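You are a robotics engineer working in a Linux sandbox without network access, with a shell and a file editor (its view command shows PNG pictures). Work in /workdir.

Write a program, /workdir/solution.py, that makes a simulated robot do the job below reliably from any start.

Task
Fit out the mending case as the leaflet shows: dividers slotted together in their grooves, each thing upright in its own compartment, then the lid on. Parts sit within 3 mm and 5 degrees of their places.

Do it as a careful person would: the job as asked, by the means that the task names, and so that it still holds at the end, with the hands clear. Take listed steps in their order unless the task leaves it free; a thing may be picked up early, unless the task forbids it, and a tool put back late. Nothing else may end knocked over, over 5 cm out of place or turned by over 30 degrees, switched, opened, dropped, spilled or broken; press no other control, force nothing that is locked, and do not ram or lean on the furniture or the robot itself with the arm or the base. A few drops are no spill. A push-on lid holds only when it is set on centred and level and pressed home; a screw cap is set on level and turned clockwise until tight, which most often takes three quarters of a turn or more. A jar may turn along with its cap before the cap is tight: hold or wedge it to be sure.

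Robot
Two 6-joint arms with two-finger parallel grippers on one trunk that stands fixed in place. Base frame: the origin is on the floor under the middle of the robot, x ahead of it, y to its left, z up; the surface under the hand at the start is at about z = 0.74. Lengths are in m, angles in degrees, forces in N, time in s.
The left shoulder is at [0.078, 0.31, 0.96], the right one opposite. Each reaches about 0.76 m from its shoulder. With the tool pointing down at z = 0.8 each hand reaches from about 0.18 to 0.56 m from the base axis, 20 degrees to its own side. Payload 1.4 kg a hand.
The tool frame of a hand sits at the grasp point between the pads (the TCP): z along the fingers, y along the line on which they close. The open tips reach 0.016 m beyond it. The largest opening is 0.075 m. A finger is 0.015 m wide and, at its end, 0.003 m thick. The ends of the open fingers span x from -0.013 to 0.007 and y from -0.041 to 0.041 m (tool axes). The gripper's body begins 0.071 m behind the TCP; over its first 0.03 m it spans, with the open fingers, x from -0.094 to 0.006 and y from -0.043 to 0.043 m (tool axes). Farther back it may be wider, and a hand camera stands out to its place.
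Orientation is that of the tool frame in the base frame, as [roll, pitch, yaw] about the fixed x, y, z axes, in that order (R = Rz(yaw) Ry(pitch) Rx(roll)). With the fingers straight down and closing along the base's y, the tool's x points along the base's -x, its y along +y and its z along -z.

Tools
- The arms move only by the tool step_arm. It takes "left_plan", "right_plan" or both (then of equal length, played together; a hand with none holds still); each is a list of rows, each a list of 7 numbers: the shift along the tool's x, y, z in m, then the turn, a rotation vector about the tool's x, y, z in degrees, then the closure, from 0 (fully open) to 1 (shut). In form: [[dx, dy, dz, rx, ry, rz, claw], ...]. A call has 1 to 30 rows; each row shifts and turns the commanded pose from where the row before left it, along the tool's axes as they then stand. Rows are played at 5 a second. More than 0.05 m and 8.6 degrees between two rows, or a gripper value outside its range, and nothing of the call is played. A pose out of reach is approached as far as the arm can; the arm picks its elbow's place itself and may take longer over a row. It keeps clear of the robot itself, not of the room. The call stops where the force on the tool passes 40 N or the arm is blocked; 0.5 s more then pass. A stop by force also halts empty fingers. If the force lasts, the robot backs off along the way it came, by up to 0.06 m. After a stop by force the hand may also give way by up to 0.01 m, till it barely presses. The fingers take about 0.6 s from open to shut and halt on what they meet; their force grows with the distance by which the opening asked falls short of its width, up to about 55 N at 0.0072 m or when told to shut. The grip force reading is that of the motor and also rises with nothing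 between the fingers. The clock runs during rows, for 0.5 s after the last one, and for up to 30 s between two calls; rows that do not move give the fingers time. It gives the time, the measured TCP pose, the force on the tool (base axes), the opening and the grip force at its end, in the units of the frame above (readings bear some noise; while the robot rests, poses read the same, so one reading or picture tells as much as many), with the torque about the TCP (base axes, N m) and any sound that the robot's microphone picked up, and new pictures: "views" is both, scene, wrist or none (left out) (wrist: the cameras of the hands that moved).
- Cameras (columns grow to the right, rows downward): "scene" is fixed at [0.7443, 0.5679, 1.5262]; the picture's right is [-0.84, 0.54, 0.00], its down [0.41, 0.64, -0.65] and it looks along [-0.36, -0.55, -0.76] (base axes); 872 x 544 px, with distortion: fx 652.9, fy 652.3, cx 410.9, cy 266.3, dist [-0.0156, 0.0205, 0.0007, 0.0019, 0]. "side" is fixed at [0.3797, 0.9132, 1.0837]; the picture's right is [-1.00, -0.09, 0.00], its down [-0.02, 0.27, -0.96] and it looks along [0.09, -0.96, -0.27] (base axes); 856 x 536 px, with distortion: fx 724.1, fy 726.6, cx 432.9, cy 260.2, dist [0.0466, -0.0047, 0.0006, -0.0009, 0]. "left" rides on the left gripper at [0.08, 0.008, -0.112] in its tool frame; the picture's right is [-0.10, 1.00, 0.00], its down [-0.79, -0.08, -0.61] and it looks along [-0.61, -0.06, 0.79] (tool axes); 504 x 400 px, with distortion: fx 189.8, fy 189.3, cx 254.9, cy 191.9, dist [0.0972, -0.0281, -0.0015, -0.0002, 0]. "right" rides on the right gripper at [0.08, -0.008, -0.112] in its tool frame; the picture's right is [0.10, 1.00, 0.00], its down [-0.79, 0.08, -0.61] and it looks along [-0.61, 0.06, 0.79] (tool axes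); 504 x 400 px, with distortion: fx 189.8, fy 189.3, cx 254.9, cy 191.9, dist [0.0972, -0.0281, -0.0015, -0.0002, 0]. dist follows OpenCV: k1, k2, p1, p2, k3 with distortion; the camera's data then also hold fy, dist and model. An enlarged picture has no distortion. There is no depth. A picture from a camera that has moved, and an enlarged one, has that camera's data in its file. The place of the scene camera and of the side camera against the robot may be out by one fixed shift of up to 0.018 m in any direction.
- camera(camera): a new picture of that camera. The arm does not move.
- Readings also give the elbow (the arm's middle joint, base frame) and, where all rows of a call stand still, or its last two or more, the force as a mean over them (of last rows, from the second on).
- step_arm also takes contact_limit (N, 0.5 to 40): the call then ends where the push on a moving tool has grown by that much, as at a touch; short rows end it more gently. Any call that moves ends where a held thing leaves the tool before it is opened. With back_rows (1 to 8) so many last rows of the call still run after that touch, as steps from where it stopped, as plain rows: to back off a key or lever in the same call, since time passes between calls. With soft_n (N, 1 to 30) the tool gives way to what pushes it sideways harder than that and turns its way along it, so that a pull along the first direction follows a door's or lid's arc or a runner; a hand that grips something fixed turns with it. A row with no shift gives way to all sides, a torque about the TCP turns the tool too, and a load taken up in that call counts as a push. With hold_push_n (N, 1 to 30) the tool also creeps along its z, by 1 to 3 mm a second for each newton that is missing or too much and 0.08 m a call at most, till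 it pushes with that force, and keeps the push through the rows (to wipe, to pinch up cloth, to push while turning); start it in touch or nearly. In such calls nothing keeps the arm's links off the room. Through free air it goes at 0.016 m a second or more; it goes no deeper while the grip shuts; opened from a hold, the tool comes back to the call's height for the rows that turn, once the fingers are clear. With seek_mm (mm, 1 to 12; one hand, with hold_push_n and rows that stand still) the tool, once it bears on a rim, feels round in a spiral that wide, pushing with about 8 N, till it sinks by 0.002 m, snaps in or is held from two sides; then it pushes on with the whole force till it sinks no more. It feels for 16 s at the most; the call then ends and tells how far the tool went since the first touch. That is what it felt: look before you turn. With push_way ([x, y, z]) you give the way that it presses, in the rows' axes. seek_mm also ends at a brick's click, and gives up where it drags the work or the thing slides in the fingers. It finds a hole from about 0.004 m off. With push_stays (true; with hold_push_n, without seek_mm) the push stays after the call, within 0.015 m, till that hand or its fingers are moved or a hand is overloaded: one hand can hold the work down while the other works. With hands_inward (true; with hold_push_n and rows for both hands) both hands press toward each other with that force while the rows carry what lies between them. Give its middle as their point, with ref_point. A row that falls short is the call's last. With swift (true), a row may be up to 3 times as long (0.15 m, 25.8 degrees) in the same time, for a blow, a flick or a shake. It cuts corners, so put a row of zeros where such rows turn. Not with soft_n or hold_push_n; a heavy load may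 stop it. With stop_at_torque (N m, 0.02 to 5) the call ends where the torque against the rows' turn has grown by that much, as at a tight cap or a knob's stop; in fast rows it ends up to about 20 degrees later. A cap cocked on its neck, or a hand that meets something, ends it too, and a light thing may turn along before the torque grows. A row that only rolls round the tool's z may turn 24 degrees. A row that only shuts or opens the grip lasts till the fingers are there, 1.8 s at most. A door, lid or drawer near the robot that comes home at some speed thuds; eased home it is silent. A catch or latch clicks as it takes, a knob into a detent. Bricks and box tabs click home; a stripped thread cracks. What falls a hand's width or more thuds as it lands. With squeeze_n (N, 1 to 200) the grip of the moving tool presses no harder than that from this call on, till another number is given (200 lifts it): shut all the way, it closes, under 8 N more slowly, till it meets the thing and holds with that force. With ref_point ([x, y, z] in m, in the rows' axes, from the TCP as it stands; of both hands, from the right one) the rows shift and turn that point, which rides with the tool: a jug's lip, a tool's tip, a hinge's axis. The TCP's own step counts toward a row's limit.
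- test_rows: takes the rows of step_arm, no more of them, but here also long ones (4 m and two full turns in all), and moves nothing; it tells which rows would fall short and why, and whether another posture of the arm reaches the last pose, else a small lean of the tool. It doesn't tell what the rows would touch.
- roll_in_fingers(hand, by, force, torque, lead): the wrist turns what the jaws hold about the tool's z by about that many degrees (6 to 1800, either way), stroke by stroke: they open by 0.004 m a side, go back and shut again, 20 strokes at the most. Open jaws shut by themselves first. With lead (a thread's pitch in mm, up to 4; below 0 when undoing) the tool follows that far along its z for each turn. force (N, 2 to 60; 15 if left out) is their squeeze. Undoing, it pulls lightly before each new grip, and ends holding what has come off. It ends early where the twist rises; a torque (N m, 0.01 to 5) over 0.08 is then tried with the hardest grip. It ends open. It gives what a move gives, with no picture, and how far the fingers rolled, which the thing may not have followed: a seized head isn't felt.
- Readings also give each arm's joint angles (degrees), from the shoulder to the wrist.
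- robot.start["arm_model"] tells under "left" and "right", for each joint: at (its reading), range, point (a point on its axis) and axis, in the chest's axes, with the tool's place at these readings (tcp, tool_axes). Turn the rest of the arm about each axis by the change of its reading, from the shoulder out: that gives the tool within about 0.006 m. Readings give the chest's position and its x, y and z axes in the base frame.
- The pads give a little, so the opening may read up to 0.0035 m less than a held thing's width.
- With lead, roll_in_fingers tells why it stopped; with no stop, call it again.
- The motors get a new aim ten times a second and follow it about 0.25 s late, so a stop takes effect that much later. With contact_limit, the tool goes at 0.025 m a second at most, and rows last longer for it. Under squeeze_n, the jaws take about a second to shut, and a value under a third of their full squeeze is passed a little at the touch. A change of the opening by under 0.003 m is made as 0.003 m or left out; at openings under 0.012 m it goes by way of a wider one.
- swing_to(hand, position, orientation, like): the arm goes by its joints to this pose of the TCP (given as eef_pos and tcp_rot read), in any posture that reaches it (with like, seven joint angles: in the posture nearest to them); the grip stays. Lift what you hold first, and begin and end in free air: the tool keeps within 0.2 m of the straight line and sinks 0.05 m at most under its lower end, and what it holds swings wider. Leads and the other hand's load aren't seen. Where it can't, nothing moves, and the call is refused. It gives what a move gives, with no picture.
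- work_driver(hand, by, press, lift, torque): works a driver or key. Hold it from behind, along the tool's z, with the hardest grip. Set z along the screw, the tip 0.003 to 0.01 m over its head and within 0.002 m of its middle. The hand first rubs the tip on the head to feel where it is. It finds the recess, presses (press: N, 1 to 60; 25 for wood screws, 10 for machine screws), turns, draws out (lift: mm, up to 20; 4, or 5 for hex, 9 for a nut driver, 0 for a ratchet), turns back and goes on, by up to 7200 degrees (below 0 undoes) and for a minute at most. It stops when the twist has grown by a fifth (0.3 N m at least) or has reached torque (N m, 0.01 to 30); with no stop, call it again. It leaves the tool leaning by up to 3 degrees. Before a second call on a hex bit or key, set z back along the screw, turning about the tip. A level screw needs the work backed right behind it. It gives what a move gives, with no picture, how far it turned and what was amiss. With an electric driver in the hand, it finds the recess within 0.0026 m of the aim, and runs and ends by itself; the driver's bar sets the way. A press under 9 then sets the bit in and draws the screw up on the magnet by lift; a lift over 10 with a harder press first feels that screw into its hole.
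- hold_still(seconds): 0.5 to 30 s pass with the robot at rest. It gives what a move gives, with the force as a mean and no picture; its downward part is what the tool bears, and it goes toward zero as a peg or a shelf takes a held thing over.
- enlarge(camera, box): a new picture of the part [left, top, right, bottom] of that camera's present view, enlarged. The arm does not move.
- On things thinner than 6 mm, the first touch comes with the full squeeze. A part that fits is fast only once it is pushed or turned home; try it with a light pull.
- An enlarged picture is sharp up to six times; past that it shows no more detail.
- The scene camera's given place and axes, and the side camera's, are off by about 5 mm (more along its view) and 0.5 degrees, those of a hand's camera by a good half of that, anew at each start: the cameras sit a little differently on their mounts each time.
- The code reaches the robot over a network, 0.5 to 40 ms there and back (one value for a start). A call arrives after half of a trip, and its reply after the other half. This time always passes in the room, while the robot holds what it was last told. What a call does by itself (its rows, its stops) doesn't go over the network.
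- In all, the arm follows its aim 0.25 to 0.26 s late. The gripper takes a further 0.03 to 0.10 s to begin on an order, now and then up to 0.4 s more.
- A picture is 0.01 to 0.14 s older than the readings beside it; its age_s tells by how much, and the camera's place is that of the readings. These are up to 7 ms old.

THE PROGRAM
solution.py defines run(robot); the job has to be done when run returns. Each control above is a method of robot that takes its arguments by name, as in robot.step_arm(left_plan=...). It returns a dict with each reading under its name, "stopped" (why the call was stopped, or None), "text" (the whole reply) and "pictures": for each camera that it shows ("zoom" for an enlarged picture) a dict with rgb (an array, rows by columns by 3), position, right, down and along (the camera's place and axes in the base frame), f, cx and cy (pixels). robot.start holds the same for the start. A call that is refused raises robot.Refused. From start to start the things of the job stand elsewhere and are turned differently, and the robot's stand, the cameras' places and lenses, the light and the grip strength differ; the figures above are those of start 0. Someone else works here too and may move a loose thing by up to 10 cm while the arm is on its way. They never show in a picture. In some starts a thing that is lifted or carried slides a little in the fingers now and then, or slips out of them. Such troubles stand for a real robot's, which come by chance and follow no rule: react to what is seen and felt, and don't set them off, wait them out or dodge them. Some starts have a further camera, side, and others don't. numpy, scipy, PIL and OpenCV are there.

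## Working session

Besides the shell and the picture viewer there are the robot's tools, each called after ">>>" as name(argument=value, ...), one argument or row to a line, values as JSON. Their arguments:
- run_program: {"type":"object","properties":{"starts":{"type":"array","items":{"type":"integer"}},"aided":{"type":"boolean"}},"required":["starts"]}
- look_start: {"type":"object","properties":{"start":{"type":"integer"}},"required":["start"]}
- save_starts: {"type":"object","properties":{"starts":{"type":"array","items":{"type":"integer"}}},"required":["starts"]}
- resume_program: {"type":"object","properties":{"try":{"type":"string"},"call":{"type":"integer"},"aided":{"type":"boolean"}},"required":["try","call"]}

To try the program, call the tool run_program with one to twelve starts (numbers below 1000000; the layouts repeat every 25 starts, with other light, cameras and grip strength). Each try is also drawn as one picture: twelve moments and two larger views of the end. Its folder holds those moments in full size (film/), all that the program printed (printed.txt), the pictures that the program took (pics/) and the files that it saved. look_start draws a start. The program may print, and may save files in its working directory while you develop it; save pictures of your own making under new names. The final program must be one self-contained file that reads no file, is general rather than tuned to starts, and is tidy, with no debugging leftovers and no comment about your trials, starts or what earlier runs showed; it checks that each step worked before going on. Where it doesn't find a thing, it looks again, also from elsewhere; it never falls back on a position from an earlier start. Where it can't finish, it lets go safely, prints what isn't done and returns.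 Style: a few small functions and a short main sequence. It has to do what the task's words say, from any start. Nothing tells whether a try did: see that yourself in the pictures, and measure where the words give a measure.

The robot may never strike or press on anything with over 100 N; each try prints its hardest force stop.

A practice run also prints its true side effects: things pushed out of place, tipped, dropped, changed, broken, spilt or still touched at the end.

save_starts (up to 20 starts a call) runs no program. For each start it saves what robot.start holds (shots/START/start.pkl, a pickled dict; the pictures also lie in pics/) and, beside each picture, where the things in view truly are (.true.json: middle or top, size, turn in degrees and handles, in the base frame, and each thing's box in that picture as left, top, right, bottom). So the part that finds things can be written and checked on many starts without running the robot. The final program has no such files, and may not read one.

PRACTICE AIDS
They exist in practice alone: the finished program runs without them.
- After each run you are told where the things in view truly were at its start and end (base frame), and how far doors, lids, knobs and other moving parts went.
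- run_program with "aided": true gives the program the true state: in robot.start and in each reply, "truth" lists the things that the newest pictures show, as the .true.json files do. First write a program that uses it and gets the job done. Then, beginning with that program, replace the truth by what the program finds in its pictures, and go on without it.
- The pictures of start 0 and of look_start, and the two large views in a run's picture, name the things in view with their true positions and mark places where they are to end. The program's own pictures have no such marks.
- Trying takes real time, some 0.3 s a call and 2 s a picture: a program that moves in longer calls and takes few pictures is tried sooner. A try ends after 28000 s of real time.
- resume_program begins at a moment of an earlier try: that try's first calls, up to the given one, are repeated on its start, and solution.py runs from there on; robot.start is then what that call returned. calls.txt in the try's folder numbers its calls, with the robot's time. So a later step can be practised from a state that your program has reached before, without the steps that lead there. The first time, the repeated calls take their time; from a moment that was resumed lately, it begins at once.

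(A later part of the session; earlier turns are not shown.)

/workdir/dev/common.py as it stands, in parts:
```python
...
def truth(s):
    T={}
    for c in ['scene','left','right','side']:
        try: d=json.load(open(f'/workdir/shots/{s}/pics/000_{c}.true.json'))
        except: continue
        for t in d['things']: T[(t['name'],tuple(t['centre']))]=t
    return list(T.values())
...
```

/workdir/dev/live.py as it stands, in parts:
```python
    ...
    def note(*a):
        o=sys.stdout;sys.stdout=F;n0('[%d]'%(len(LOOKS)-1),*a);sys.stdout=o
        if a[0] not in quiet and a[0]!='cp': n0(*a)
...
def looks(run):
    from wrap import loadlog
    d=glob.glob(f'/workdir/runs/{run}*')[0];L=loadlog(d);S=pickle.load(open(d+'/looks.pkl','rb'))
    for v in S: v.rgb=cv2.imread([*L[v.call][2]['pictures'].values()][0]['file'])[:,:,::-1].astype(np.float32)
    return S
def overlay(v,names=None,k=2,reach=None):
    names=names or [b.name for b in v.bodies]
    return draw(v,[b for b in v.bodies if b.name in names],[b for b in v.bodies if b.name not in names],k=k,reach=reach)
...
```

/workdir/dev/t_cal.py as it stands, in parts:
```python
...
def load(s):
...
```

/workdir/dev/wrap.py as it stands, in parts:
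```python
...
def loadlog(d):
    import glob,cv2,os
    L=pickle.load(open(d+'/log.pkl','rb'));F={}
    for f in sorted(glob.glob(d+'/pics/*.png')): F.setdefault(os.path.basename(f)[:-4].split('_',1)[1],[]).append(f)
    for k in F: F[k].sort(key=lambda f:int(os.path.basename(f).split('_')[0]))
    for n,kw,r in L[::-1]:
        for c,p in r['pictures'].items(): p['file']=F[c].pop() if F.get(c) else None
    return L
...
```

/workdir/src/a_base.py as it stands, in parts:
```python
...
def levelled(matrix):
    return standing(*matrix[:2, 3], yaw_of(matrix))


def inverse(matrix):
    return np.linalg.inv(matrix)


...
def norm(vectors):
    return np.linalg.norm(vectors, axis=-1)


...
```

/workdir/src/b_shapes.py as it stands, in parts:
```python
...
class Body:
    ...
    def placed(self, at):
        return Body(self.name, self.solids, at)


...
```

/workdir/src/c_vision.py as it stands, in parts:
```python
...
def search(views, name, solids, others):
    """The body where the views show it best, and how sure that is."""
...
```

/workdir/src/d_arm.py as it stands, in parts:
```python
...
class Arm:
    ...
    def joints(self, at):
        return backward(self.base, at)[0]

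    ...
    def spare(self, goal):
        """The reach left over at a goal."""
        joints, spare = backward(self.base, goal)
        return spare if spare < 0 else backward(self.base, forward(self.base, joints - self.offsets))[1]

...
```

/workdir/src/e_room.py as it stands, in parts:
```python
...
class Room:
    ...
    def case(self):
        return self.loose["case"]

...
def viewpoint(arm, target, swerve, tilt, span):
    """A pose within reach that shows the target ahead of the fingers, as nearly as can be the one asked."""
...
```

>>> run_program(
  starts=[14,0,1,2],
  aided=true,
)

```text
start 14: the program ran to its end; ended at 1221 s after 646 calls; force stops 0; side effects: mc black wool on the floor; picture: runs/030_start14/film.png
truly, at the start (base frame, m): mending case middle [0.609, 0.179, 0.754], turned -100.0 degrees; long divider middle [0.644, -0.018, 0.757], turned -166.0 degrees; long divider middle [0.661, -0.086, 0.757], turned -166.0 degrees; short divider middle [0.635, 0.016, 0.757], turned -166.0 degrees; short divider middle [0.652, -0.052, 0.757], turned -166.0 degrees; short divider middle [0.67, -0.12, 0.757], turned -166.0 degrees; grey darning wool middle [0.43, 0.084, 0.761], turned -95.0 degrees; brown darning wool middle [0.369, 0.419, 0.761], turned -112.0 degrees; blue darning wool middle [0.382, 0.28, 0.761], turned 7.0 degrees; black darning wool middle [0.388, 0.137, 0.761], turned -30.0 degrees; red button tube middle [0.413, -0.023, 0.762], turned -127.0 degrees; white button tube middle [0.444, 0.157, 0.762], turned 84.0 degrees; green button tube middle [0.405, -0.13, 0.762], turned 21.0 degrees; purple needle case middle [0.374, 0.034, 0.763], turned -110.0 degrees; orange pin pot middle [0.464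, 0.401, 0.758], turned 150.0 degrees; yellow beeswax block middle [0.444, 0.244, 0.757], turned 108.0 degrees
truly, at the end (base frame, m): mending case middle [0.446, 0.122, 0.754], turned -79.0 degrees; long divider middle [0.467, 0.126, 0.757], turned -80.0 degrees; long divider middle [0.424, 0.118, 0.757], turned -80.0 degrees; short divider middle [0.446, 0.122, 0.757], turned -169.0 degrees; short divider middle [0.437, 0.169, 0.757], turned -169.0 degrees; short divider middle [0.454, 0.075, 0.757], turned -169.0 degrees; grey darning wool middle [0.475, 0.201, 0.767], turned -78.0 degrees; brown darning wool middle [0.484, 0.154, 0.767], turned -153.0 degrees; blue darning wool middle [0.492, 0.107, 0.767], turned -14.0 degrees; black darning wool middle [0.184, 0.413, 0.015], turned -49.0 degrees; red button tube middle [0.433, 0.191, 0.768], turned -88.0 degrees; white button tube middle [0.442, 0.146, 0.768], turned 106.0 degrees; green button tube middle [0.448, 0.099, 0.768], turned 29.0 degrees; purple needle case middle [0.459, 0.051, 0.769], turned -115.0 degrees; orange pin pot middle [0.389, 0.184, 0.764], turned 127.0 degrees; yellow beeswax block middle [0.397, 0.138, 0.763], turned 91.0 degrees
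checkpoint survey call 40 cpu 22 real 80
aside grey wool [ 0.345 -0.07   0.74 ] 0.01 left
aside black wool [0.435 0.32  0.74 ] 0.01 left
aside white button tube [0.375 0.35  0.74 ] 0.01 left
aside needle case [ 0.42  -0.085  0.74 ] 0.01 right
aside wax [0.495 0.32  0.74 ] 0.01 left
aside chalk [ 0.45  -0.145  0.74 ] 0.01 right
aside thimble [ 0.45 -0.22  0.74] 0.75 right
TROUBLE black wool the case is not where it was look 116
checkpoint t9_0 call 362 cpu 61 real 577
  holding black wool 0.0278
   the black wool was not found
TROUBLE black wool 'black wool' look 135
checkpoint t9_1 call 408 cpu 75 real 669
   the black wool was not found
lid 0.02 30.00 -69.35
calls 647 looks 211 cpu 135 real 1146

start 0: the program ran to its end; ended at 1661 s after 824 calls; force stops 0; side effects: mc black wool on the floor; picture: runs/030_start0/film.png
truly, at the start (base frame, m): mending case middle [0.512, 0.07, 0.754], turned -91.0 degrees; long divider middle [0.53, -0.133, 0.757], turned 162.0 degrees; long divider middle [0.507, -0.2, 0.757], turned 162.0 degrees; short divider middle [0.541, -0.1, 0.757], turned 162.0 degrees; short divider middle [0.518, -0.166, 0.757], turned 162.0 degrees; short divider middle [0.496, -0.233, 0.757], turned 162.0 degrees; grey darning wool middle [0.65, 0.055, 0.761], turned -8.0 degrees; brown darning wool middle [0.271, 0.381, 0.761], turned -58.0 degrees; blue darning wool middle [0.323, -0.127, 0.761], turned -7.0 degrees; black darning wool middle [0.644, 0.172, 0.761], turned -137.0 degrees; red button tube middle [0.406, 0.357, 0.762], turned 26.0 degrees; white button tube middle [0.355, 0.288, 0.762], turned -164.0 degrees; green button tube middle [0.31, 0.13, 0.762], turned 34.0 degrees; purple needle case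 middle [0.372, 0.112, 0.763], turned 162.0 degrees; orange pin pot middle [0.377, 0.172, 0.758], turned 10.0 degrees; yellow beeswax block middle [0.317, -0.004, 0.757], turned 121.0 degrees
truly, at the end (base frame, m): mending case middle [0.497, 0.07, 0.754], turned -90.0 degrees; long divider middle [0.519, 0.069, 0.757], turned -90.0 degrees; long divider middle [0.475, 0.07, 0.757], turned -90.0 degrees; short divider middle [0.497, 0.07, 0.757], turned 180.0 degrees; short divider middle [0.497, 0.118, 0.757], turned 180.0 degrees; short divider middle [0.497, 0.022, 0.757], turned 180.0 degrees; grey darning wool middle [0.65, 0.055, 0.761], turned -8.0 degrees; brown darning wool middle [0.54, 0.093, 0.767], turned -104.0 degrees; blue darning wool middle [0.542, 0.046, 0.767], turned 12.0 degrees; black darning wool middle [0.234, 0.45, 0.015], turned -50.0 degrees; red button tube middle [0.497, 0.142, 0.768], turned -4.0 degrees; white button tube middle [0.497, 0.094, 0.768], turned -176.0 degrees; green button tube middle [0.496, 0.046, 0.768], turned 63.0 degrees; purple needle case middle [0.496, -0.003, 0.769], turned 155.0 degrees; orange pin pot middle [0.453, 0.141, 0.764], turned 10.0 degrees; yellow beeswax block middle [0.454, 0.095, 0.763], turned 132.0 degrees
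checkpoint survey call 40 cpu 21 real 79
TROUBLE case the case is not where it was look 19
checkpoint t0_0 call 48 cpu 22 real 97
   the grey wool was not found
aside needle case [0.33 0.08 0.74] 0.03 right
TROUBLE grey wool 'grey wool' look 122
checkpoint t6_0 call 325 cpu 67 real 563
   the grey wool was not found
TROUBLE grey wool 'grey wool' look 141
checkpoint t6_1 call 373 cpu 81 real 638
   the grey wool was not found
TROUBLE black wool the case is not where it was look 182
checkpoint t9_0 call 495 cpu 108 real 815
  holding black wool 0.0279
   the grey wool was not found
   the black wool was not found
TROUBLE black wool 'black wool' look 212
checkpoint t9_1 call 567 cpu 134 real 1016
   the grey wool was not found
   the black wool was not found
lid 0.02 20.00 -87.15
calls 825 looks 296 cpu 202 real 1538

start 1: the program ran to its end; ended at 762 s after 449 calls; force stops 0; side effects: none; picture: runs/030_start1/film.png
truly, at the start (base frame, m): mending case middle [0.486, 0.066, 0.754], turned -87.0 degrees; long divider middle [0.512, -0.113, 0.757], turned 171.0 degrees; long divider middle [0.502, -0.182, 0.757], turned 171.0 degrees; short divider middle [0.518, -0.078, 0.757], turned 171.0 degrees; short divider middle [0.507, -0.148, 0.757], turned 171.0 degrees; short divider middle [0.496, -0.217, 0.757], turned 171.0 degrees; grey darning wool middle [0.342, 0.28, 0.761], turned -1.0 degrees; brown darning wool middle [0.365, 0.041, 0.761], turned 176.0 degrees; blue darning wool middle [0.295, -0.158, 0.761], turned -43.0 degrees; black darning wool middle [0.365, -0.153, 0.761], turned 131.0 degrees; red button tube middle [0.279, 0.232, 0.762], turned -157.0 degrees; white button tube middle [0.304, 0.397, 0.762], turned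 8.0 degrees; green button tube middle [0.352, -0.221, 0.762], turned 173.0 degrees; purple needle case middle [0.279, -0.283, 0.763], turned -145.0 degrees; orange pin pot middle [0.355, 0.185, 0.758], turned -41.0 degrees; yellow beeswax block middle [0.363, 0.101, 0.757], turned -125.0 degrees
truly, at the end (base frame, m): mending case middle [0.486, 0.067, 0.754], turned -87.0 degrees; long divider middle [0.508, 0.068, 0.757], turned -87.0 degrees; long divider middle [0.465, 0.066, 0.757], turned -87.0 degrees; short divider middle [0.486, 0.067, 0.757], turned -177.0 degrees; short divider middle [0.484, 0.114, 0.757], turned -177.0 degrees; short divider middle [0.489, 0.019, 0.757], turned -177.0 degrees; grey darning wool middle [0.526, 0.14, 0.767], turned -17.0 degrees; brown darning wool middle [0.527, 0.093, 0.767], turned -155.0 degrees; blue darning wool middle [0.532, 0.045, 0.767], turned -7.0 degrees; black darning wool middle [0.533, -0.002, 0.767], turned 147.0 degrees; red button tube middle [0.482, 0.139, 0.768], turned -161.0 degrees; white button tube middle [0.486, 0.091, 0.768], turned -28.0 degrees; green button tube middle [0.486, 0.043, 0.768], turned -164.0 degrees; purple needle case middle [0.489, -0.006, 0.769], turned -127.0 degrees; orange pin pot middle [0.438, 0.136, 0.764], turned -32.0 degrees; yellow beeswax block middle [0.442, 0.089, 0.763], turned -132.0 degrees
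checkpoint survey call 40 cpu 21 real 80
TROUBLE stand the fingers missed the stand look 150
checkpoint t17_0 call 447 cpu 84 real 700
TROUBLE the right arm was stopped: stopped in row 2 (right hand): the held thing left the tool; the commanded pose is now the measured one
calls 450 looks 151 cpu 84 real 702

start 2: the program ran to its end; ended at 452 s after 249 calls; force stops 0; side effects: mc short3 is still touched; picture: runs/030_start2/film.png
truly, at the start (base frame, m): mending case middle [0.574, 0.173, 0.754], turned 93.0 degrees; long divider middle [0.593, -0.02, 0.757], turned -167.0 degrees; long divider middle [0.609, -0.088, 0.757], turned -167.0 degrees; short divider middle [0.586, 0.014, 0.757], turned -167.0 degrees; short divider middle [0.601, -0.054, 0.757], turned -167.0 degrees; short divider middle [0.617, -0.122, 0.757], turned -167.0 degrees; grey darning wool middle [0.363, 0.469, 0.761], turned 166.0 degrees; brown darning wool middle [0.422, 0.176, 0.761], turned -122.0 degrees; blue darning wool middle [0.446, 0.23, 0.761], turned 170.0 degrees; black darning wool middle [0.445, 0.113, 0.761], turned 122.0 degrees; red button tube middle [0.341, -0.037, 0.762], turned 63.0 degrees; white button tube middle [0.472, 0.485, 0.762], turned 127.0 degrees; green button tube middle [0.469, -0.082, 0.762], turned -67.0 degrees; purple needle case middle [0.375, 0.24, 0.763], turned 132.0 degrees; orange pin pot middle [0.719, 0.205, 0.758], turned 6.0 degrees; yellow beeswax block middle [0.45, 0.279, 0.757], turned -175.0 degrees
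truly, at the end (base frame, m): mending case middle [0.425, 0.106, 0.754], turned 85.0 degrees; long divider middle [0.447, 0.104, 0.757], turned -95.0 degrees; long divider middle [0.403, 0.108, 0.757], turned -95.0 degrees; short divider middle [0.425, 0.106, 0.757], turned 175.0 degrees; short divider middle [0.432, 0.154, 0.801], turned 174.0 degrees; short divider middle [0.617, -0.124, 0.757], turned -167.0 degrees; grey darning wool middle [0.363, 0.469, 0.761], turned 166.0 degrees; brown darning wool middle [0.386, 0.355, 0.761], turned -93.0 degrees; blue darning wool middle [0.462, 0.397, 0.761], turned -178.0 degrees; black darning wool middle [0.392, -0.059, 0.761], turned 100.0 degrees; red button tube middle [0.341, -0.037, 0.762], turned 63.0 degrees; white button tube middle [0.472, 0.485, 0.762], turned 127.0 degrees; green button tube middle [0.469, -0.082, 0.762], turned -67.0 degrees; purple needle case middle [0.403, 0.413, 0.763], turned 162.0 degrees; orange pin pot middle [0.719, 0.205, 0.758], turned 6.0 degrees; yellow beeswax block middle [0.519, 0.32, 0.758], turned -169.0 degrees
checkpoint survey call 40 cpu 23 real 80
aside brown wool [0.375 0.365 0.74 ] 0.02 left
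aside blue wool [0.45 0.41 0.74] 0.20 left
aside black wool [ 0.39  -0.055  0.74 ] 0.01 left
aside needle case [0.39  0.425 0.74 ] 0.02 left
aside wax [0.51  0.335 0.74 ] 0.03 left
aside stand [ 0.45  -0.145  0.74 ] 0.00 right
TROUBLE second short divider the left arm was stopped: out of reach look 80
checkpoint t4_0 call 249 cpu 44 real 406
calls 250 looks 81 cpu 44 real 406
```

```bash
cd /workdir; grep -h -B4 -A1 "checkpoint t9_0" runs/030_start14/notes.txt runs/030_start0/notes.txt; grep -B3 "checkpoint t0_0" runs/030_start0/notes.txt; grep -B7 "checkpoint t17_0" runs/030_start1/notes.txt; dev/py - <<'EOF'
from live import *
ims=[]
for run,i,names in(('030_start14',116,['case']),('030_start0',182,['case']),('030_start0',19,['case']),('030_start1',150,['stand','case'])):
    v=looks(run)[i];ims.append(cv2.resize(overlay(v,names,k=2),(756,600),interpolation=cv2.INTER_AREA))
cv2.imwrite('/tmp/a.png',np.vstack([np.hstack(ims[:2]),np.hstack(ims[2:])]))
EOF
```

```text
[114] refit black wool [-0.9 -0.7 -2.5] [ 0.003 -0.004  0.   ] 1.00 0.92
[115] refit black wool [ 0.165 -0.389  0.005] [ 0.003 -0.004 -0.   ] 1.00 0.94
[115] grip black wool 27.80
[116] refit case [-0.8 -1.5  0.2] [-0.198 -0.506 -0.131] 0.97 0.00
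[116] checkpoint t9_0 call 362 cpu 61 real 577
[135] checkpoint t9_1 call 408 cpu 75 real 669
--
[180] refit black wool [-1.2 -1.   0.3] [ 0.006 -0.004 -0.   ] 0.84 0.77
[181] refit black wool [-0.2 -1.1 -0. ] [ 0.004 -0.003  0.   ] 0.84 0.76
[181] grip black wool 27.90
[182] refit case [ 0.2 -1.5 -0.5] [ 0.4   -0.588 -0.235] 0.95 0.00
[182] checkpoint t9_0 call 495 cpu 108 real 815
[212] checkpoint t9_1 call 567 cpu 134 real 1016
[17] checkpoint survey call 40 cpu 21 real 79
[18] refit case [-2.1 -2.6  0.1] [ 0.579 -0.661 -0.187] 0.97 0.88
[19] refit case [-0.051 -0.305  0.619] [ 0.677 -0.198  0.084] 0.90 0.00
[19] checkpoint t0_0 call 48 cpu 22 real 97
[147] refit case [0.307 0.021 0.547] [0.13  0.075 0.003] 0.75 0.52
[148] stood chalk [-0.801 -0.273  0.   ] 0.30
[148] cp s16 call 440 cpu 83 real 692
[148] stow stand 0.16 right 20.00
[149] refit stand [ 1.1  1.9 -2.6] [ 0.001 -0.003  0.   ] 0.97 0.66
[150] refit stand [ 0.4  1.3 -0.7] [-0.002 -0.002  0.   ] 1.00 0.70
[150] grip stand 28.30
[150] checkpoint t17_0 call 447 cpu 84 real 700
```

View /tmp/a.png

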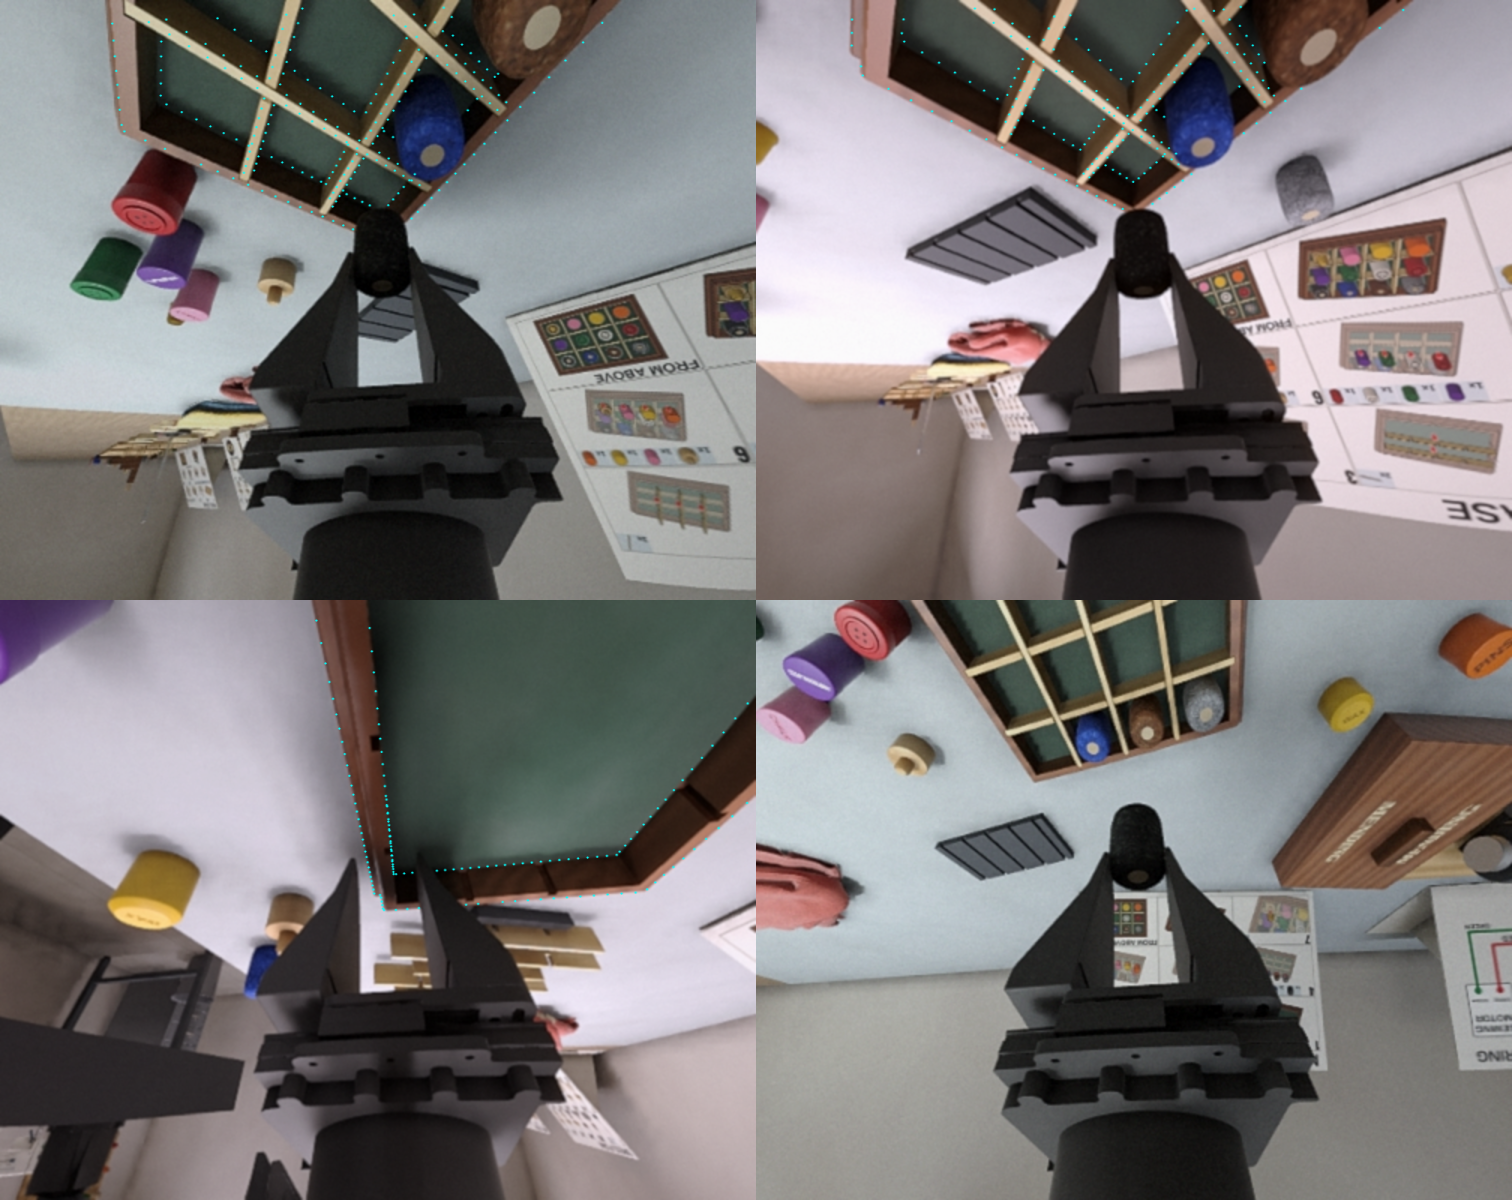

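```bash
cd /workdir; sed -i "s#d=glob.glob(f'/workdir/runs/{run}\*')\[0\]#d=sorted(glob.glob(f'/workdir/runs/{run}*'))[0]#" dev/live.py; dev/py - <<'EOF'
from live import *
from wrap import loadlog
L=loadlog('runs/030_start2')
for n,k,r in L[-3:]: print(n,{a:(len(b) if 'plan' in a else b) for a,b in k.items()},r['stopped'],r.get('left_eef_pos'),r.get('left_tcp_rot'),r.get('right_eef_pos'),r.get('right_tcp_rot'))
print(L[-1][2]['text'][:300],'...',L[-1][2]['text'][-400:])
v=looks('030_start1')[150];cv2.imwrite('/tmp/a.png',overlay(v,['stand'],k=2)[250:650,300:750])
for s in(14,0,1,2):
    L=loadlog(f'runs/030_start{s}')
    for i,(n,k,r) in enumerate(L):
        if r.get('stopped') or 'sound' in r.get('text','') or 'heard' in r.get('text',''): print(s,i,r['stopped'],[l for l in r['text'].split('\n') if 'sound' in l or 'heard' in l])
EOF
for s in 14 0 1 2; do echo == $s; grep -h "stood" runs/030_start$s/notes.txt | sed 's/.*stood //; s/ button tube//; s/ wool//; s/ *-\?0\. *\]/]/' | tr '\n' ';' | sed 's/  */ /g'; echo; done
```

```text
step_arm {'right_plan': 5} None [0.22, 0.449, 0.9292] [-179.8, 0.1, -139.9] [0.5534, -0.0671, 0.777] [-179.8, 39.2, -167.9]
step_arm {'right_plan': 21} None [0.22, 0.4491, 0.9293] [-179.8, 0.1, -139.9] [0.3847, 0.1586, 0.8203] [-179.8, 39.8, 173.8]
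step_arm {'left_plan': 24} None [0.2919, 0.2556, 0.967] [179.6, 35.7, 135.7] [0.3846, 0.1586, 0.8199] [-179.8, 39.8, 173.8]
t: 451.8
left_eef_pos: [0.2919, 0.2556, 0.967]
left_tcp_rot: [179.6, 35.7, 135.7]
left_ft_force: [1.3, 0.2, 1.5]
left_wrist_torque: [0.02, 0.06, -0.02]
left_gripper_width: 0.0316
left_grasp_force: 0.0
left_joint angles: [0.7, -26.8, 0.0, 131.2, 48.0, 66.6, -37.6]
left_elbow: [-0.0391, 0.301, 1.1961] ... 8, 173.8]
right_ft_force: [0.5, -0.3, 1.1]
right_wrist_torque: [-0.05, 0.0, -0.02]
right_gripper_width: 0.0031
right_grasp_force: 57.0
right_joint angles: [61.6, 64.3, 0.0, 45.8, 52.5, 126.4, 62.1]
right_elbow: [0.1829, -0.073, 1.0737]
left joints allow a turn about the tool's z of: [0.0, -170.0]
chest position: [0.0, -0.0001, 0.9599]
chest axes: [[1.0, 0.0, 0.0], [0.0, 1.0, 0.0], [0.0, 0.0, 1.0]]
14 459 None ['heard: thud']
0 648 None ['heard: thud']
1 449 stopped in row 2 (right hand): the held thing left the tool; the commanded pose is now the measured one []
== 14
grey [-0.134 -0.121] 0.70;brown [-0.411 0.015] 0.74;blue [-0.9 -1.1] 0.75;red [ 1.2 -0.1] 0.68;white [-0.4 1.2] 0.60;green [ 0.6 -3.7] 0.57;green [-0.8 -1.1] 0.60;needle case [-0.586 0.003] 0.44;pin pot [0.074 0.749] 0.44;wax [-0.931 -0.684] 0.56;chalk [-0.443 0.701] 0.51;stand [-0.156 0.151] 0.54;thimble [-0.815 0.568] 0.65;
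== 0
brown [ 0.801 -0.133] 0.74;blue [-3.3 -2.3] 0.77;blue [-2.3 -1.1] 0.77;blue [-0.238 0.525] 0.79;red [-0.227 -0.078] 0.63;white [0.053 0.415] 0.64;green [-0.167 -0.95] 0.66;needle case [ 0.571 -0.66] 0.38;pin pot [ 1.4 -0.1] 0.51;wax [-0.863 0.474] 0.56;chalk [-0.795 -0.671] 0.48;stand [0.531 0.664] 0.46;thimble [-0.203 0.524] 0.53;
== 1
grey [ 0.191 -0.512] 0.76;brown [ 0. -1.3] 0.63;blue [-1. -3.1] 0.80;blue [0.031 0.608] 0.82;black [ 1.5 -3.5] 0.71;black [-0.9 -1.1] 0.71;red [-0.812 -0.263] 0.60;white [-0.5 1.4] 0.56;green [ 2.1 -0.8] 0.32;green [-0.184 -0.85] 0.27;needle case [ 1.2 -0.4] 0.21;pin pot [ 1.2 -1.2] 0.51;pin pot [ 0.4 -1.2] 0.48;wax [ 1.5 -1.6] 0.46;wax [0.152 0.042] 0.42;chalk [-0.801 -0.273] 0.30;
== 2
```

View /tmp/a.png

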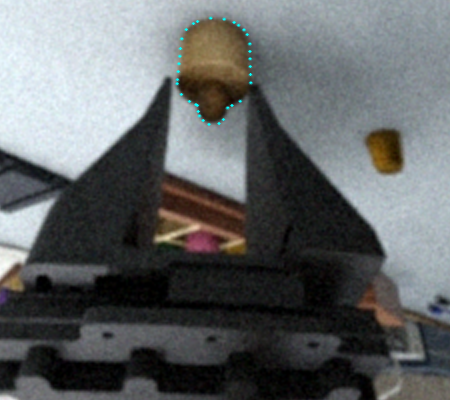

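```bash
cd /workdir; dev/py - <<'EOF'
from live import *
from wrap import loadlog
L=loadlog('runs/030_start2')
print([l for l in L[-1][2]['text'].split('\n') if 'reach' in l or 'short' in l])
room=pickle.load(open('runs/030_start2/room_t4_0.pkl','rb'));a=room.left
g=viewpoint(a,room.case.at[:3,3],-20,35,.42);print(g[:3,3],a.joints(g)/DEG,a.spare(g),a.joints(a.read)/DEG,room.case.at[:3,3])
print(np.array(L[-1][1]['left_plan'])[:,:6].round(3)[-6:])
for s in(14,0,1,2):
    L=loadlog(f'runs/030_start{s}');last={}
    for i,(n,k,r) in enumerate(L):
        for t in r.get('truth',[]) or []:
            if 'divider' in t['name'] or 'case' in t['name'].split()[-1] and 'mend' in t['name']: continue
            p=np.array(t['centre']);o=last.get(t['name'])
            if o is not None and norm(p-o)>.004 and min(norm(p-r.get(a+'_eef_pos',np.zeros(3))) for a in('left','right'))>.08 and abs(p[2]-o[2])<.002 and i<45: print(s,i,t['name'],o,p)
            last[t['name']]=p
EOF
grep -h "refit" runs/030_start*/notes.txt | awk '{print}' | dev/py -c "
import sys,re
for l in sys.stdin:
    m=re.search(r'refit (.*?) \[(.*?)\]',l);v=[float(x) for x in m[2].split()]
    if max(abs(x) for x in v)>5 or float(l.split()[-1])<.3: print(l.strip())
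"
```

```text
['left hand out of reach, approached as far as the arm can: row 19 (row 19: the arm would meet the other arm; short by 0.009 m and 4.0 degrees)']
[0.28 0.25 0.97] [ -2.61 -27.82 131.4   49.93  23.76  38.96] 0.061078469930781754 [ -0.78 -26.87 131.13  47.95  23.38  37.53] [0.42 0.11 0.74]
[[-0.01 -0.01  0.    1.63 -1.43  2.93]
 [-0.   -0.    0.    0.77 -0.67  1.35]
 [-0.   -0.    0.    0.34 -0.29  0.58]
 [-0.    0.   -0.   -0.   -0.   -0.  ]
 [-0.    0.   -0.   -0.   -0.   -0.  ]
 [-0.    0.   -0.   -0.   -0.   -0.  ]]
[19] refit case [-0.051 -0.305  0.619] [ 0.677 -0.198  0.084] 0.90 0.00
[44] refit case [ 8.9 -0.7  1. ] [ 0.056 -0.355  0.206] 0.92 0.88
[182] refit case [ 0.2 -1.5 -0.5] [ 0.4   -0.588 -0.235] 0.95 0.00
[279] refit stand [ 5.1  2.5 -1.9] [ 0.002 -0.003  0.   ] 0.97 0.68
[98] refit black wool [-5.7 -3.6  3.4] [-0.001  0.001 -0.   ] 0.64 0.39
[100] refit black wool [ 7.6  4.2 -4. ] [-0.001  0.002  0.   ] 0.82 0.70
[116] refit green button tube [ 3.8 -0.2 -5.1] [-0.    -0.002  0.   ] 1.00 0.70
[43] refit case [ 7.3  2.1 -0.2] [-0.523 -0.234 -0.276] 0.97 0.86
[71] refit case [3.4 4.5 6.6] [ 0.792  0.753 -0.032] 0.87 0.79
[116] refit case [-0.8 -1.5  0.2] [-0.198 -0.506 -0.131] 0.97 0.00
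[39] refit case [-0.4 15.8  0.7] [ 0.3 -0.2  1.2] 0.94 0.88
```

```bash
cd /workdir; dev/py - <<'EOF'
from live import *
from wrap import loadlog
for s in(14,0,1,2):
    L=loadlog(f'runs/030_start{s}');last={};out=[]
    for i,(n,k,r) in enumerate(L):
        for t in r.get('truth',[]) or []:
            if 'divider' in t['name']: continue
            p=np.array(t['centre']);o=last.get(t['name'])
            if o is None: last[t['name']]=p;continue
            if norm(p-o)>.003 and abs(p[2]-o[2])<.002 and p[2]<.7645 : out.append(f"{i}:{t['name'][:9]} {((p-o)[:2]*1000).round().astype(int).tolist()}")
            if p[2]<.7645: last[t['name']]=p
    print(s,*out,sep='; ')
EOF
grep -B8 "^\[39\] refit case" runs/030_start2/notes.txt;  grep -B3 "^\[44\] refit case" runs/030_start0/notes.txt; grep -B12 -A6 "^\[71\] refit case" runs/030_start14/notes.txt; grep -A2 "^\[98\] refit black" runs/030_start1/notes.txt
```

```text
14; 53:grey darn [-73, -146]; 65:black dar [49, 186]; 77:white but [-64, 195]; 91:purple ne [59, -110]; 107:yellow be [53, 81]
0; 108:purple ne [-39, -42]
1
2; 55:brown dar [-34, 180]; 67:blue darn [16, 168]; 79:black dar [-53, -171]; 91:purple ne [28, 173]; 103:yellow be [67, 42]; 129:mending c [-145, -22]; 130:mending c [-4, -45]
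[33] load wax [ 0.649 -0.249 -0.259] [-0.082 -0.646  0.   ] 1.00
[33] aside stand [ 0.45  -0.145  0.74 ] 0.00 right
[34] refit stand [-1.2  1.6 -1.5] [ 0.003 -0.003  0.   ] 0.97 0.57
[35] refit stand [ 1.4  0.6 -0. ] [-0.002 -0.002 -0.   ] 1.00 0.71
[35] grip stand 10.10
[36] load stand [ 1.5  0.4 -0.5] [ 0.1 -1.7  0. ] 0.93
[37] refit case [-2.8 -1.7 -0.7] [ 0.674  0.072 -0.348] 0.84 0.77
[38] refit case [-0.105  0.145  0.557] [0.605 0.295 0.101] 0.85 0.79
[39] refit case [-0.4 15.8  0.7] [ 0.3 -0.2  1.2] 0.94 0.88
[41] load needle case [0.06  0.267 0.047] [ 0.074  0.007 -0.   ] 1.00
[42] refit case [-0.814  0.56  -0.469] [ 0.494 -0.346  0.022] 0.92 0.79
[43] refit case [0.027 0.84  0.608] [ 0.368 -0.404  0.061] 0.94 0.88
[44] refit case [ 8.9 -0.7  1. ] [ 0.056 -0.355  0.206] 0.92 0.88
[64] load second long divider [ 0.657 -0.024 -0.234] [ 0.023 -0.057 -0.071] 0.74
[65] refit case [-0.192 -0.056 -0.059] [-0.309  0.462  0.117] 0.94 0.89
[66] side [ 2.3  0.9 -1.4] [ 0.015 -0.447 -0.218] 0.89
[66] load second long divider [-0.036 -0.014 -0.098] [ 0.015  0.059 -0.014] 0.76
[66] landed [-0.6 -0.2 14.7]
[67] refit case [-0.337  0.431 -0.888] [-0.203  0.543  0.02 ] 0.94 0.88
[68] side [ 2.8  0.6 -0.4] [-0.054 -0.512 -0.208] 0.86
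[68] load second long divider [ 0.073 -0.009  0.017] [-0.048  0.015  0.021] 0.66
[68] cp s2 call 221 cpu 40 real 347
[69] refit rack [3.4 2.3 1.5] [ 0.028  0.025 -0.043] 0.89 0.83
[70] refit rack [-0.104  0.321 -0.166] [-0.002 -0.001 -0.046] 0.82 0.71
[70] grip first short divider 2.90
[71] refit case [3.4 4.5 6.6] [ 0.792  0.753 -0.032] 0.87 0.79
[72] side [-1.  -4.  -6.9] [-1.  -0.8 -0.2] 0.88
[72] load first short divider [ 0.478  0.077 -0.381] [-0.009 -0.235 -0.03 ] 0.76
[73] refit case [-3.6 -4.7 -4.9] [-0.143  0.225  0.018] 0.90 0.81
[74] side [ 2.8  0.8 -1.9] [-0.092 -0.261 -0.169] 0.79
[74] load first short divider [ 0.175 -0.052 -0.201] [-0.049  0.381 -0.04 ] 0.70
[75] refit case [-0.279  0.134 -0.019] [-0.155  0.134 -0.034] 0.88 0.80
[98] refit black wool [-5.7 -3.6  3.4] [-0.001  0.001 -0.   ] 0.64 0.39
[99] refit black wool [-2.  -1.7  1.4] [-0.001  0.001  0.   ] 0.64 0.40
[100] refit black wool [ 7.6  4.2 -4. ] [-0.001  0.002  0.   ] 0.82 0.70
```

```bash
cd /workdir; ls runs/011_start14 | head; dev/py - <<'EOF'
from live import *
import json
d='runs/011_start14'
print(open(d+'/calls.txt').read()[:400].replace('\n',' | '))
import os
for f in os.listdir(d):
    if f.endswith('.pkl'):
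        L=pickle.load(open(d+'/'+f,'rb'));print(f,type(L),len(L));e=L[0];print(type(e),[type(x) for x in e] if isinstance(e,tuple) else list(e)[:30])
EOF
cat runs/011_start14/solution.py | head -40
```

```text
calls.txt
film
film.png
log.pkl
pics
printed.txt
servo.npy
solution.py
1 2.8 s step_arm | 2 3.5 s swing_to | 3 6.5 s step_arm | 4 6.5 s camera | 5 8.6 s step_arm | 6 8.7 s camera | 7 11.6 s step_arm | 8 11.6 s camera | 9 13.4 s step_arm | 10 13.4 s camera | 11 16.5 s step_arm | 12 16.5 s camera | 13 19.2 s step_arm | 14 19.2 s camera | 15 21.9 s step_arm | 16 21.9 s camera | 17 24.5 s step_arm | 18 24.5 s camera | 19 26.4 s step_arm | 20 26.5 s camera | 21 31.4 s step_arm | 22 32.1 s swing_to | 23 34.4 s step_
log.pkl <class 'list'> 103
<class 'tuple'> [<class 'str'>, <class 'dict'>, <class 'dict'>]
import sys,os,time
sys.path.insert(0,'/workdir/dev')
from lib import *
from wrap import Log
def run(robot):
    robot=Log(robot)
    try:
        room=Room(robot);t=time.process_time()
        views=calibrate(room)
        print('cpu %.1f'%(time.process_time()-t),room.case.at[:2,3]*1000,yaw_of(room.case.at)/DEG)
        for a in room.arms: print(a.offsets/DEG,(a.eye-a.mount)[:3,3]*1000)
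        rng=np.random.default_rng(1);rec=[]
        for a in room.arms[::-1]:
            room.take(a)
            for i in range(6):
                g=pointing((rng.uniform(.36,.48),rng.uniform(-.05,.1),0.84),rng.uniform(-.6,.1)*a.side,rng.uniform(15,35)*DEG);E=[]
                a.move(raised(g,0.05),raised(g,0.015));E.append((a.at-raised(g,0.015))[:3,3])
                g=pose(np.append(rng.normal(size=2)*1.5*MM,0))@g
                for k in range(3): a.move(g,pace=.01);E.append((a.at-g)[:3,3])
                g=raised(g,-0.008);a.move(g,pace=.01);E.append((a.at-g)[:3,3])
                rec.append(E)
        np.save('servo.npy',rec)
    finally: robot.save()
```

```bash
cd /workdir; dev/py - <<'EOF'
from live import *
from wrap import loadlog
for d in('011_start14','030_start14'):
  L=loadlog('runs/'+d);last=None
  for i,(n,k,r) in enumerate(L[:60]):
    g=[t['centre'] for t in r.get('truth',[]) or [] if 'grey' in t['name']]
    if i<24 and 'left_eef_pos' in r and n!='camera' and d[:3]=='011': print('  ',i,n,r['t'],r['left_eef_pos'],r['right_eef_pos'])
    if g and g!=last: print(d,i,n,g);last=g
print([t['centre'] for t in truth(14) if 'grey' in t['name']])
EOF
```

```text
   0 start 0.0 [0.322, 0.2299, 0.958] [0.2822, -0.4311, 0.9882]
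011_start14 0 start [[0.43, 0.084, 0.761]]
   1 step_arm 2.8 [0.3221, 0.23, 0.958] [0.2201, -0.4498, 0.9307]
   2 swing_to 3.5 [0.3221, 0.23, 0.958] [0.2201, -0.4497, 0.9307]
   3 step_arm 6.5 [0.3702, 0.4105, 0.9505] [0.2201, -0.4497, 0.9307]
   5 step_arm 8.6 [0.5213, 0.3292, 0.9492] [0.22, -0.4497, 0.9307]
   7 step_arm 11.6 [0.3489, 0.1519, 0.9504] [0.22, -0.4497, 0.9306]
   9 step_arm 13.4 [0.4614, 0.1376, 0.9509] [0.22, -0.4497, 0.9306]
   11 step_arm 16.5 [0.5873, 0.1744, 0.8596] [0.2199, -0.4497, 0.9306]
   13 step_arm 19.2 [0.5858, 0.202, 0.867] [0.2198, -0.4497, 0.9306]
   15 step_arm 21.9 [0.4458, 0.2056, 0.9407] [0.2198, -0.4497, 0.9306]
   17 step_arm 24.5 [0.58, 0.1471, 0.8659] [0.2198, -0.4497, 0.9305]
   19 step_arm 26.4 [0.5627, 0.1617, 0.8723] [0.2198, -0.4496, 0.9305]
   21 step_arm 31.4 [0.2275, 0.4542, 0.9313] [0.2198, -0.4496, 0.9305]
   22 swing_to 32.1 [0.2209, 0.4509, 0.9299] [0.2197, -0.4496, 0.9305]
   23 step_arm 34.4 [0.2208, 0.451, 0.9298] [0.3698, -0.3102, 0.9497]
011_start14 42 step_arm [[0.478, 0.111, 0.761]]
030_start14 0 start [[0.43, 0.084, 0.761]]
030_start14 50 step_arm [[0.431, 0.083, 0.761]]
030_start14 51 step_arm [[0.358, -0.063, 0.784]]
030_start14 53 step_arm [[0.358, -0.063, 0.761]]
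[[0.43, 0.084, 0.761]]
```

```bash
cd /workdir; dev/py - <<'EOF'
from live import *
import re,lib
for s in(14,0,1):
    S=looks(f'030_start{s}');N=open(f'runs/030_start{s}/notes.txt').read().split('\n');seen=set()
    V=lambda l:np.array([float(x) for x in re.search(r' \[(.*?)\]',l)[1].split()])
    for j,l in enumerate(N):
        m=re.match(r'\[(\d+)\] stood (.*?) \[',l)
        if not m or m[2] in seen: continue
        n=m[2];seen.add(n);i=int(m[1])
        k=max(q for q in range(j) if ' stow '+n in N[q]);blk=N[k:j]
        ld=[x for x in blk if ' load ' in x][0];rf=[x for x in blk if ' refit '+n in x]
        I=lambda x:int(re.match(r'\[(\d+)',x)[1])
        v=S[I(ld)];case=[b for b in v.bodies if b.name=='case'][0];h=v.hand.at[:2,2]/norm(v.hand.at[:2,2])
        e=(case.at[:3,:3]@V(l))[:2]
        # joint fit over the looks at pick-up
        vs=[S[I(x)] for x in rf];b=[b for b in vs[-1].bodies if b.name==n][0];o=[x for x in vs[-1].bodies if x is not b]
        f,_=fit(vs,b.placed(levelled(b.at)),o,(8,8,3,.1,.1,.1),(7,3,2));d=(inverse(b.at)@f.at)[:3,3]/MM
        print(s,n[:10].ljust(10),N[k].split()[-2][0],N[k].split()[-1][:2],'joint-last x%5.1f z%5.1f'%(d[0],d[2]),' load x%5.1f z%5.1f'%tuple(V(ld)[[0,2]]),' stood along%5.1f across%5.1f'%(e@h,np.cross(h,e)),' vs pick%5.1f vs joint%5.1f'%(e@h+V(ld)[0],e@h+V(ld)[0]-d[0]))
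EOF
```

```text
14 grey wool  l 20 joint-last x  0.0 z -0.4  load x  1.0 z  0.0  stood along -0.2 across  0.1  vs pick  0.8 vs joint  0.8
14 brown wool l 20 joint-last x -0.0 z  0.1  load x  0.8 z  0.3  stood along -0.2 across  0.4  vs pick  0.6 vs joint  0.6
14 blue wool  l 20 joint-last x  0.2 z -0.1  load x  0.2 z  0.3  stood along -1.4 across  0.1  vs pick -1.2 vs joint -1.4
14 red button l 20 joint-last x -0.1 z -0.1  load x -0.0 z  0.5  stood along  0.5 across -1.1  vs pick  0.4 vs joint  0.5
14 white butt l 20 joint-last x  0.4 z -0.3  load x  0.9 z -0.3  stood along  1.1 across  0.6  vs pick  2.0 vs joint  1.6
14 green butt r 25 joint-last x  0.7 z -0.3  load x  0.9 z  0.2  stood along -3.6 across  0.9  vs pick -2.7 vs joint -3.4
14 needle cas r 20 joint-last x  0.1 z -0.1  load x -1.0 z  0.3  stood along  0.3 across  0.5  vs pick -0.7 vs joint -0.8
14 pin pot    l 20 joint-last x  0.4 z -0.6  load x  1.3 z -0.0  stood along  0.7 across  0.2  vs pick  2.0 vs joint  1.6
14 wax        l 25 joint-last x -0.4 z  0.0  load x  0.9 z  0.2  stood along -1.1 across  0.3  vs pick -0.2 vs joint  0.2
14 chalk      r 20 joint-last x  0.7 z -0.4  load x -0.1 z  0.7  stood along  0.8 across  0.1  vs pick  0.7 vs joint  0.1
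14 stand      r 20 joint-last x  0.0 z -0.1  load x -0.3 z  0.3  stood along  0.2 across  0.1  vs pick -0.1 vs joint -0.2
14 thimble    r 20 joint-last x  5.5 z -2.9  load x  0.9 z -0.1  stood along  0.9 across  0.3  vs pick  1.8 vs joint -3.7
0 brown wool l 15 joint-last x  0.2 z -0.1  load x  0.2 z  0.4  stood along  0.2 across -0.8  vs pick  0.4 vs joint  0.2
0 blue wool  l 25 joint-last x  0.3 z -0.4  load x  0.8 z  0.5  stood along -3.9 across  1.1  vs pick -3.1 vs joint -3.4
0 red button l 20 joint-last x  0.5 z -0.4  load x  0.7 z -0.9  stood along -0.2 across  0.2  vs pick  0.5 vs joint  0.0
0 white butt l 20 joint-last x  1.0 z -0.5  load x  0.4 z -0.3  stood along  0.4 across  0.0  vs pick  0.8 vs joint -0.2
0 green butt l 20 joint-last x  0.1 z -0.1  load x  0.1 z  0.1  stood along -1.0 across  0.0  vs pick -0.9 vs joint -1.0
0 needle cas r 20 joint-last x -0.2 z  0.0  load x -0.8 z  0.3  stood along -0.9 across  0.1  vs pick -1.7 vs joint -1.5
0 pin pot    l 20 joint-last x  1.7 z -1.1  load x  0.4 z -0.7  stood along  0.4 across -1.3  vs pick  0.8 vs joint -0.9
0 wax        l 25 joint-last x  0.5 z -0.5  load x -0.2 z  1.1  stood along -0.2 across  1.0  vs pick -0.4 vs joint -0.8
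0 chalk      r 20 joint-last x  0.2 z -0.3  load x -0.2 z  0.6  stood along -0.2 across  1.0  vs pick -0.4 vs joint -0.7
0 stand      r 20 joint-last x -0.2 z -0.0  load x  0.7 z  0.1  stood along  0.3 across -0.8  vs pick  1.1 vs joint  1.3
0 thimble    r 20 joint-last x  0.2 z -0.4  load x  0.3 z -0.3  stood along  0.6 across -0.1  vs pick  0.8 vs joint  0.6
1 grey wool  l 20 joint-last x -0.5 z  0.1  load x  1.1 z -0.6  stood along -0.4 across -0.4  vs pick  0.7 vs joint  1.2
1 brown wool l 20 joint-last x -0.1 z -0.2  load x  0.5 z -0.2  stood along -1.3 across -0.3  vs pick -0.7 vs joint -0.6
1 blue wool  l 20 joint-last x  0.2 z -0.3  load x  1.0 z  0.8  stood along -3.2 across -0.8  vs pick -2.2 vs joint -2.3
1 black wool r 30 joint-last x -0.0 z  0.0  load x  1.2 z  0.2  stood along -3.7 across  1.0  vs pick -2.5 vs joint -2.5
1 red button l 15 joint-last x -0.0 z -0.1  load x  0.3 z  0.2  stood along -0.6 across  0.6  vs pick -0.2 vs joint -0.2
1 white butt l 15 joint-last x  0.4 z -0.4  load x  0.6 z -0.3  stood along  1.2 across  0.9  vs pick  1.8 vs joint  1.4
1 green butt r 25 joint-last x  0.1 z -0.2  load x  0.9 z -0.1  stood along -1.9 across -1.3  vs pick -0.9 vs joint -1.0
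1 needle cas r 15 joint-last x  0.2 z -0.3  load x -0.7 z  0.1  stood along -0.8 across -1.0  vs pick -1.5 vs joint -1.7
1 pin pot    l 20 joint-last x -0.2 z -0.5  load x -1.0 z -0.1  stood along -0.9 across -1.5  vs pick -1.8 vs joint -1.7
1 wax        r 30 joint-last x -0.4 z -0.1  load x -0.5 z  0.6  stood along -2.2 across -0.0  vs pick -2.7 vs joint -2.3
1 chalk      r 20 joint-last x -0.1 z -0.1  load x -0.2 z  0.1  stood along  0.1 across  0.8  vs pick -0.1 vs joint -0.0<stdin>:18: DeprecationWarning: Arrays of 2-dimensional vectors are deprecated. Use arrays of 3-dimensional vectors instead. (deprecated in NumPy 2.0)
```

```bash
cd /workdir; dev/py - <<'EOF'
from live import *
import re,lib
from wrap import loadlog
for s,names in((14,['green button tube','white button tube','blue wool']),(0,['blue wool','brown wool']),(1,['blue wool','black wool','wax','chalk'])):
    S=looks(f'030_start{s}');L=loadlog(f'runs/030_start{s}');N=open(f'runs/030_start{s}/notes.txt').read().split('\n')
    room=pickle.load(open(f'runs/030_start{s}/room_survey.pkl','rb'))
    I=lambda x:int(re.match(r'\[(\d+)',x)[1])
    for n in names:
        j=[q for q,l in enumerate(N) if ' stood '+n in l][0];k=max(q for q in range(j) if ' load '+n in N[q]);v=S[I(N[k])];w=S[I(N[j])-1]
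        a=getattr(room,v.arm);h=np.append(v.hand.at[:2,2]/norm(v.hand.at[:2,2]),0)
        B={b.name:b for b in v.bodies};load=inverse(v.hand.at)@B[n].at;seat=B['case'].at@CELLS[n];out=[]
        for c in range(v.call,w.call):
            if L[c][0]!='step_arm': continue
            a.note(L[c][2]);e=(a.at@load-seat)[:3,3]/MM;out.append('(%.1f %.1f)'%(e@h,e[2]))
        c2=[b for b in w.bodies if b.name=='case'][0]
        print(s,n[:6],v.arm[0],*out,'case moved %.1f z %.1f'%(((c2.at@CELLS[n]-seat)[:3,3]/MM)@h,((c2.at@CELLS[n]-seat)[2,3]/MM)),N[j].split('[')[2][:14],'spare %.0f'%(a.spare(seat@inverse(load))/MM))
EOF
```

```text
14 green  r (0.9 5.5) (0.8 4.7) (-0.9 -2.4) (0.0 -2.3) (-2.7 38.7) case moved 0.1 z 0.9  0.6 -3.7  0.  spare -53
14 white  l (-0.3 2.4) (1.0 -0.5) (1.4 -1.1) (-0.7 43.3) case moved -0.2 z 0.3 -0.4  1.2  0.  spare 110
14 blue w l (1.4 4.1) (-0.2 3.8) (0.1 -0.5) (-0.2 -1.7) (-2.3 42.1) case moved 0.3 z 0.7 -0.9 -1.1  0.  spare 82
0 blue w l (0.5 17.1) (0.0 9.6) (0.1 7.1) (-0.7 -1.5) (-0.6 -3.6) (-3.1 39.4) case moved 0.0 z 0.7 -3.3 -2.3  0.  spare 24
0 brown  l (0.1 18.0) (0.1 9.7) (-0.3 4.9) (0.5 -0.7) (-0.4 -4.6) (-2.3 38.2) case moved -0.1 z -0.1  0.801 -0.133  spare 26
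1 blue w l (0.2 4.1) (-0.1 -1.4) (0.4 -2.3) (-0.4 42.2) case moved -0.1 z 0.0 -1.  -3.1  0.  spare 12
1 black  r (0.1 4.6) (0.1 3.7) (0.2 -1.3) (1.1 -0.8) (0.3 42.4) case moved 0.6 z 1.0  1.5 -3.5  0.  spare -81
1 wax r (-0.1 3.6) (-0.1 -0.8) (0.2 -1.0) (-2.0 41.7) case moved 0.0 z 1.0  1.5 -1.6  0.  spare -81
1 chalk r (-0.1 4.7) (0.9 -0.9) (0.6 -1.6) (-1.3 40.6) case moved 0.3 z 0.4 -0.801 -0.273  spare -40
```

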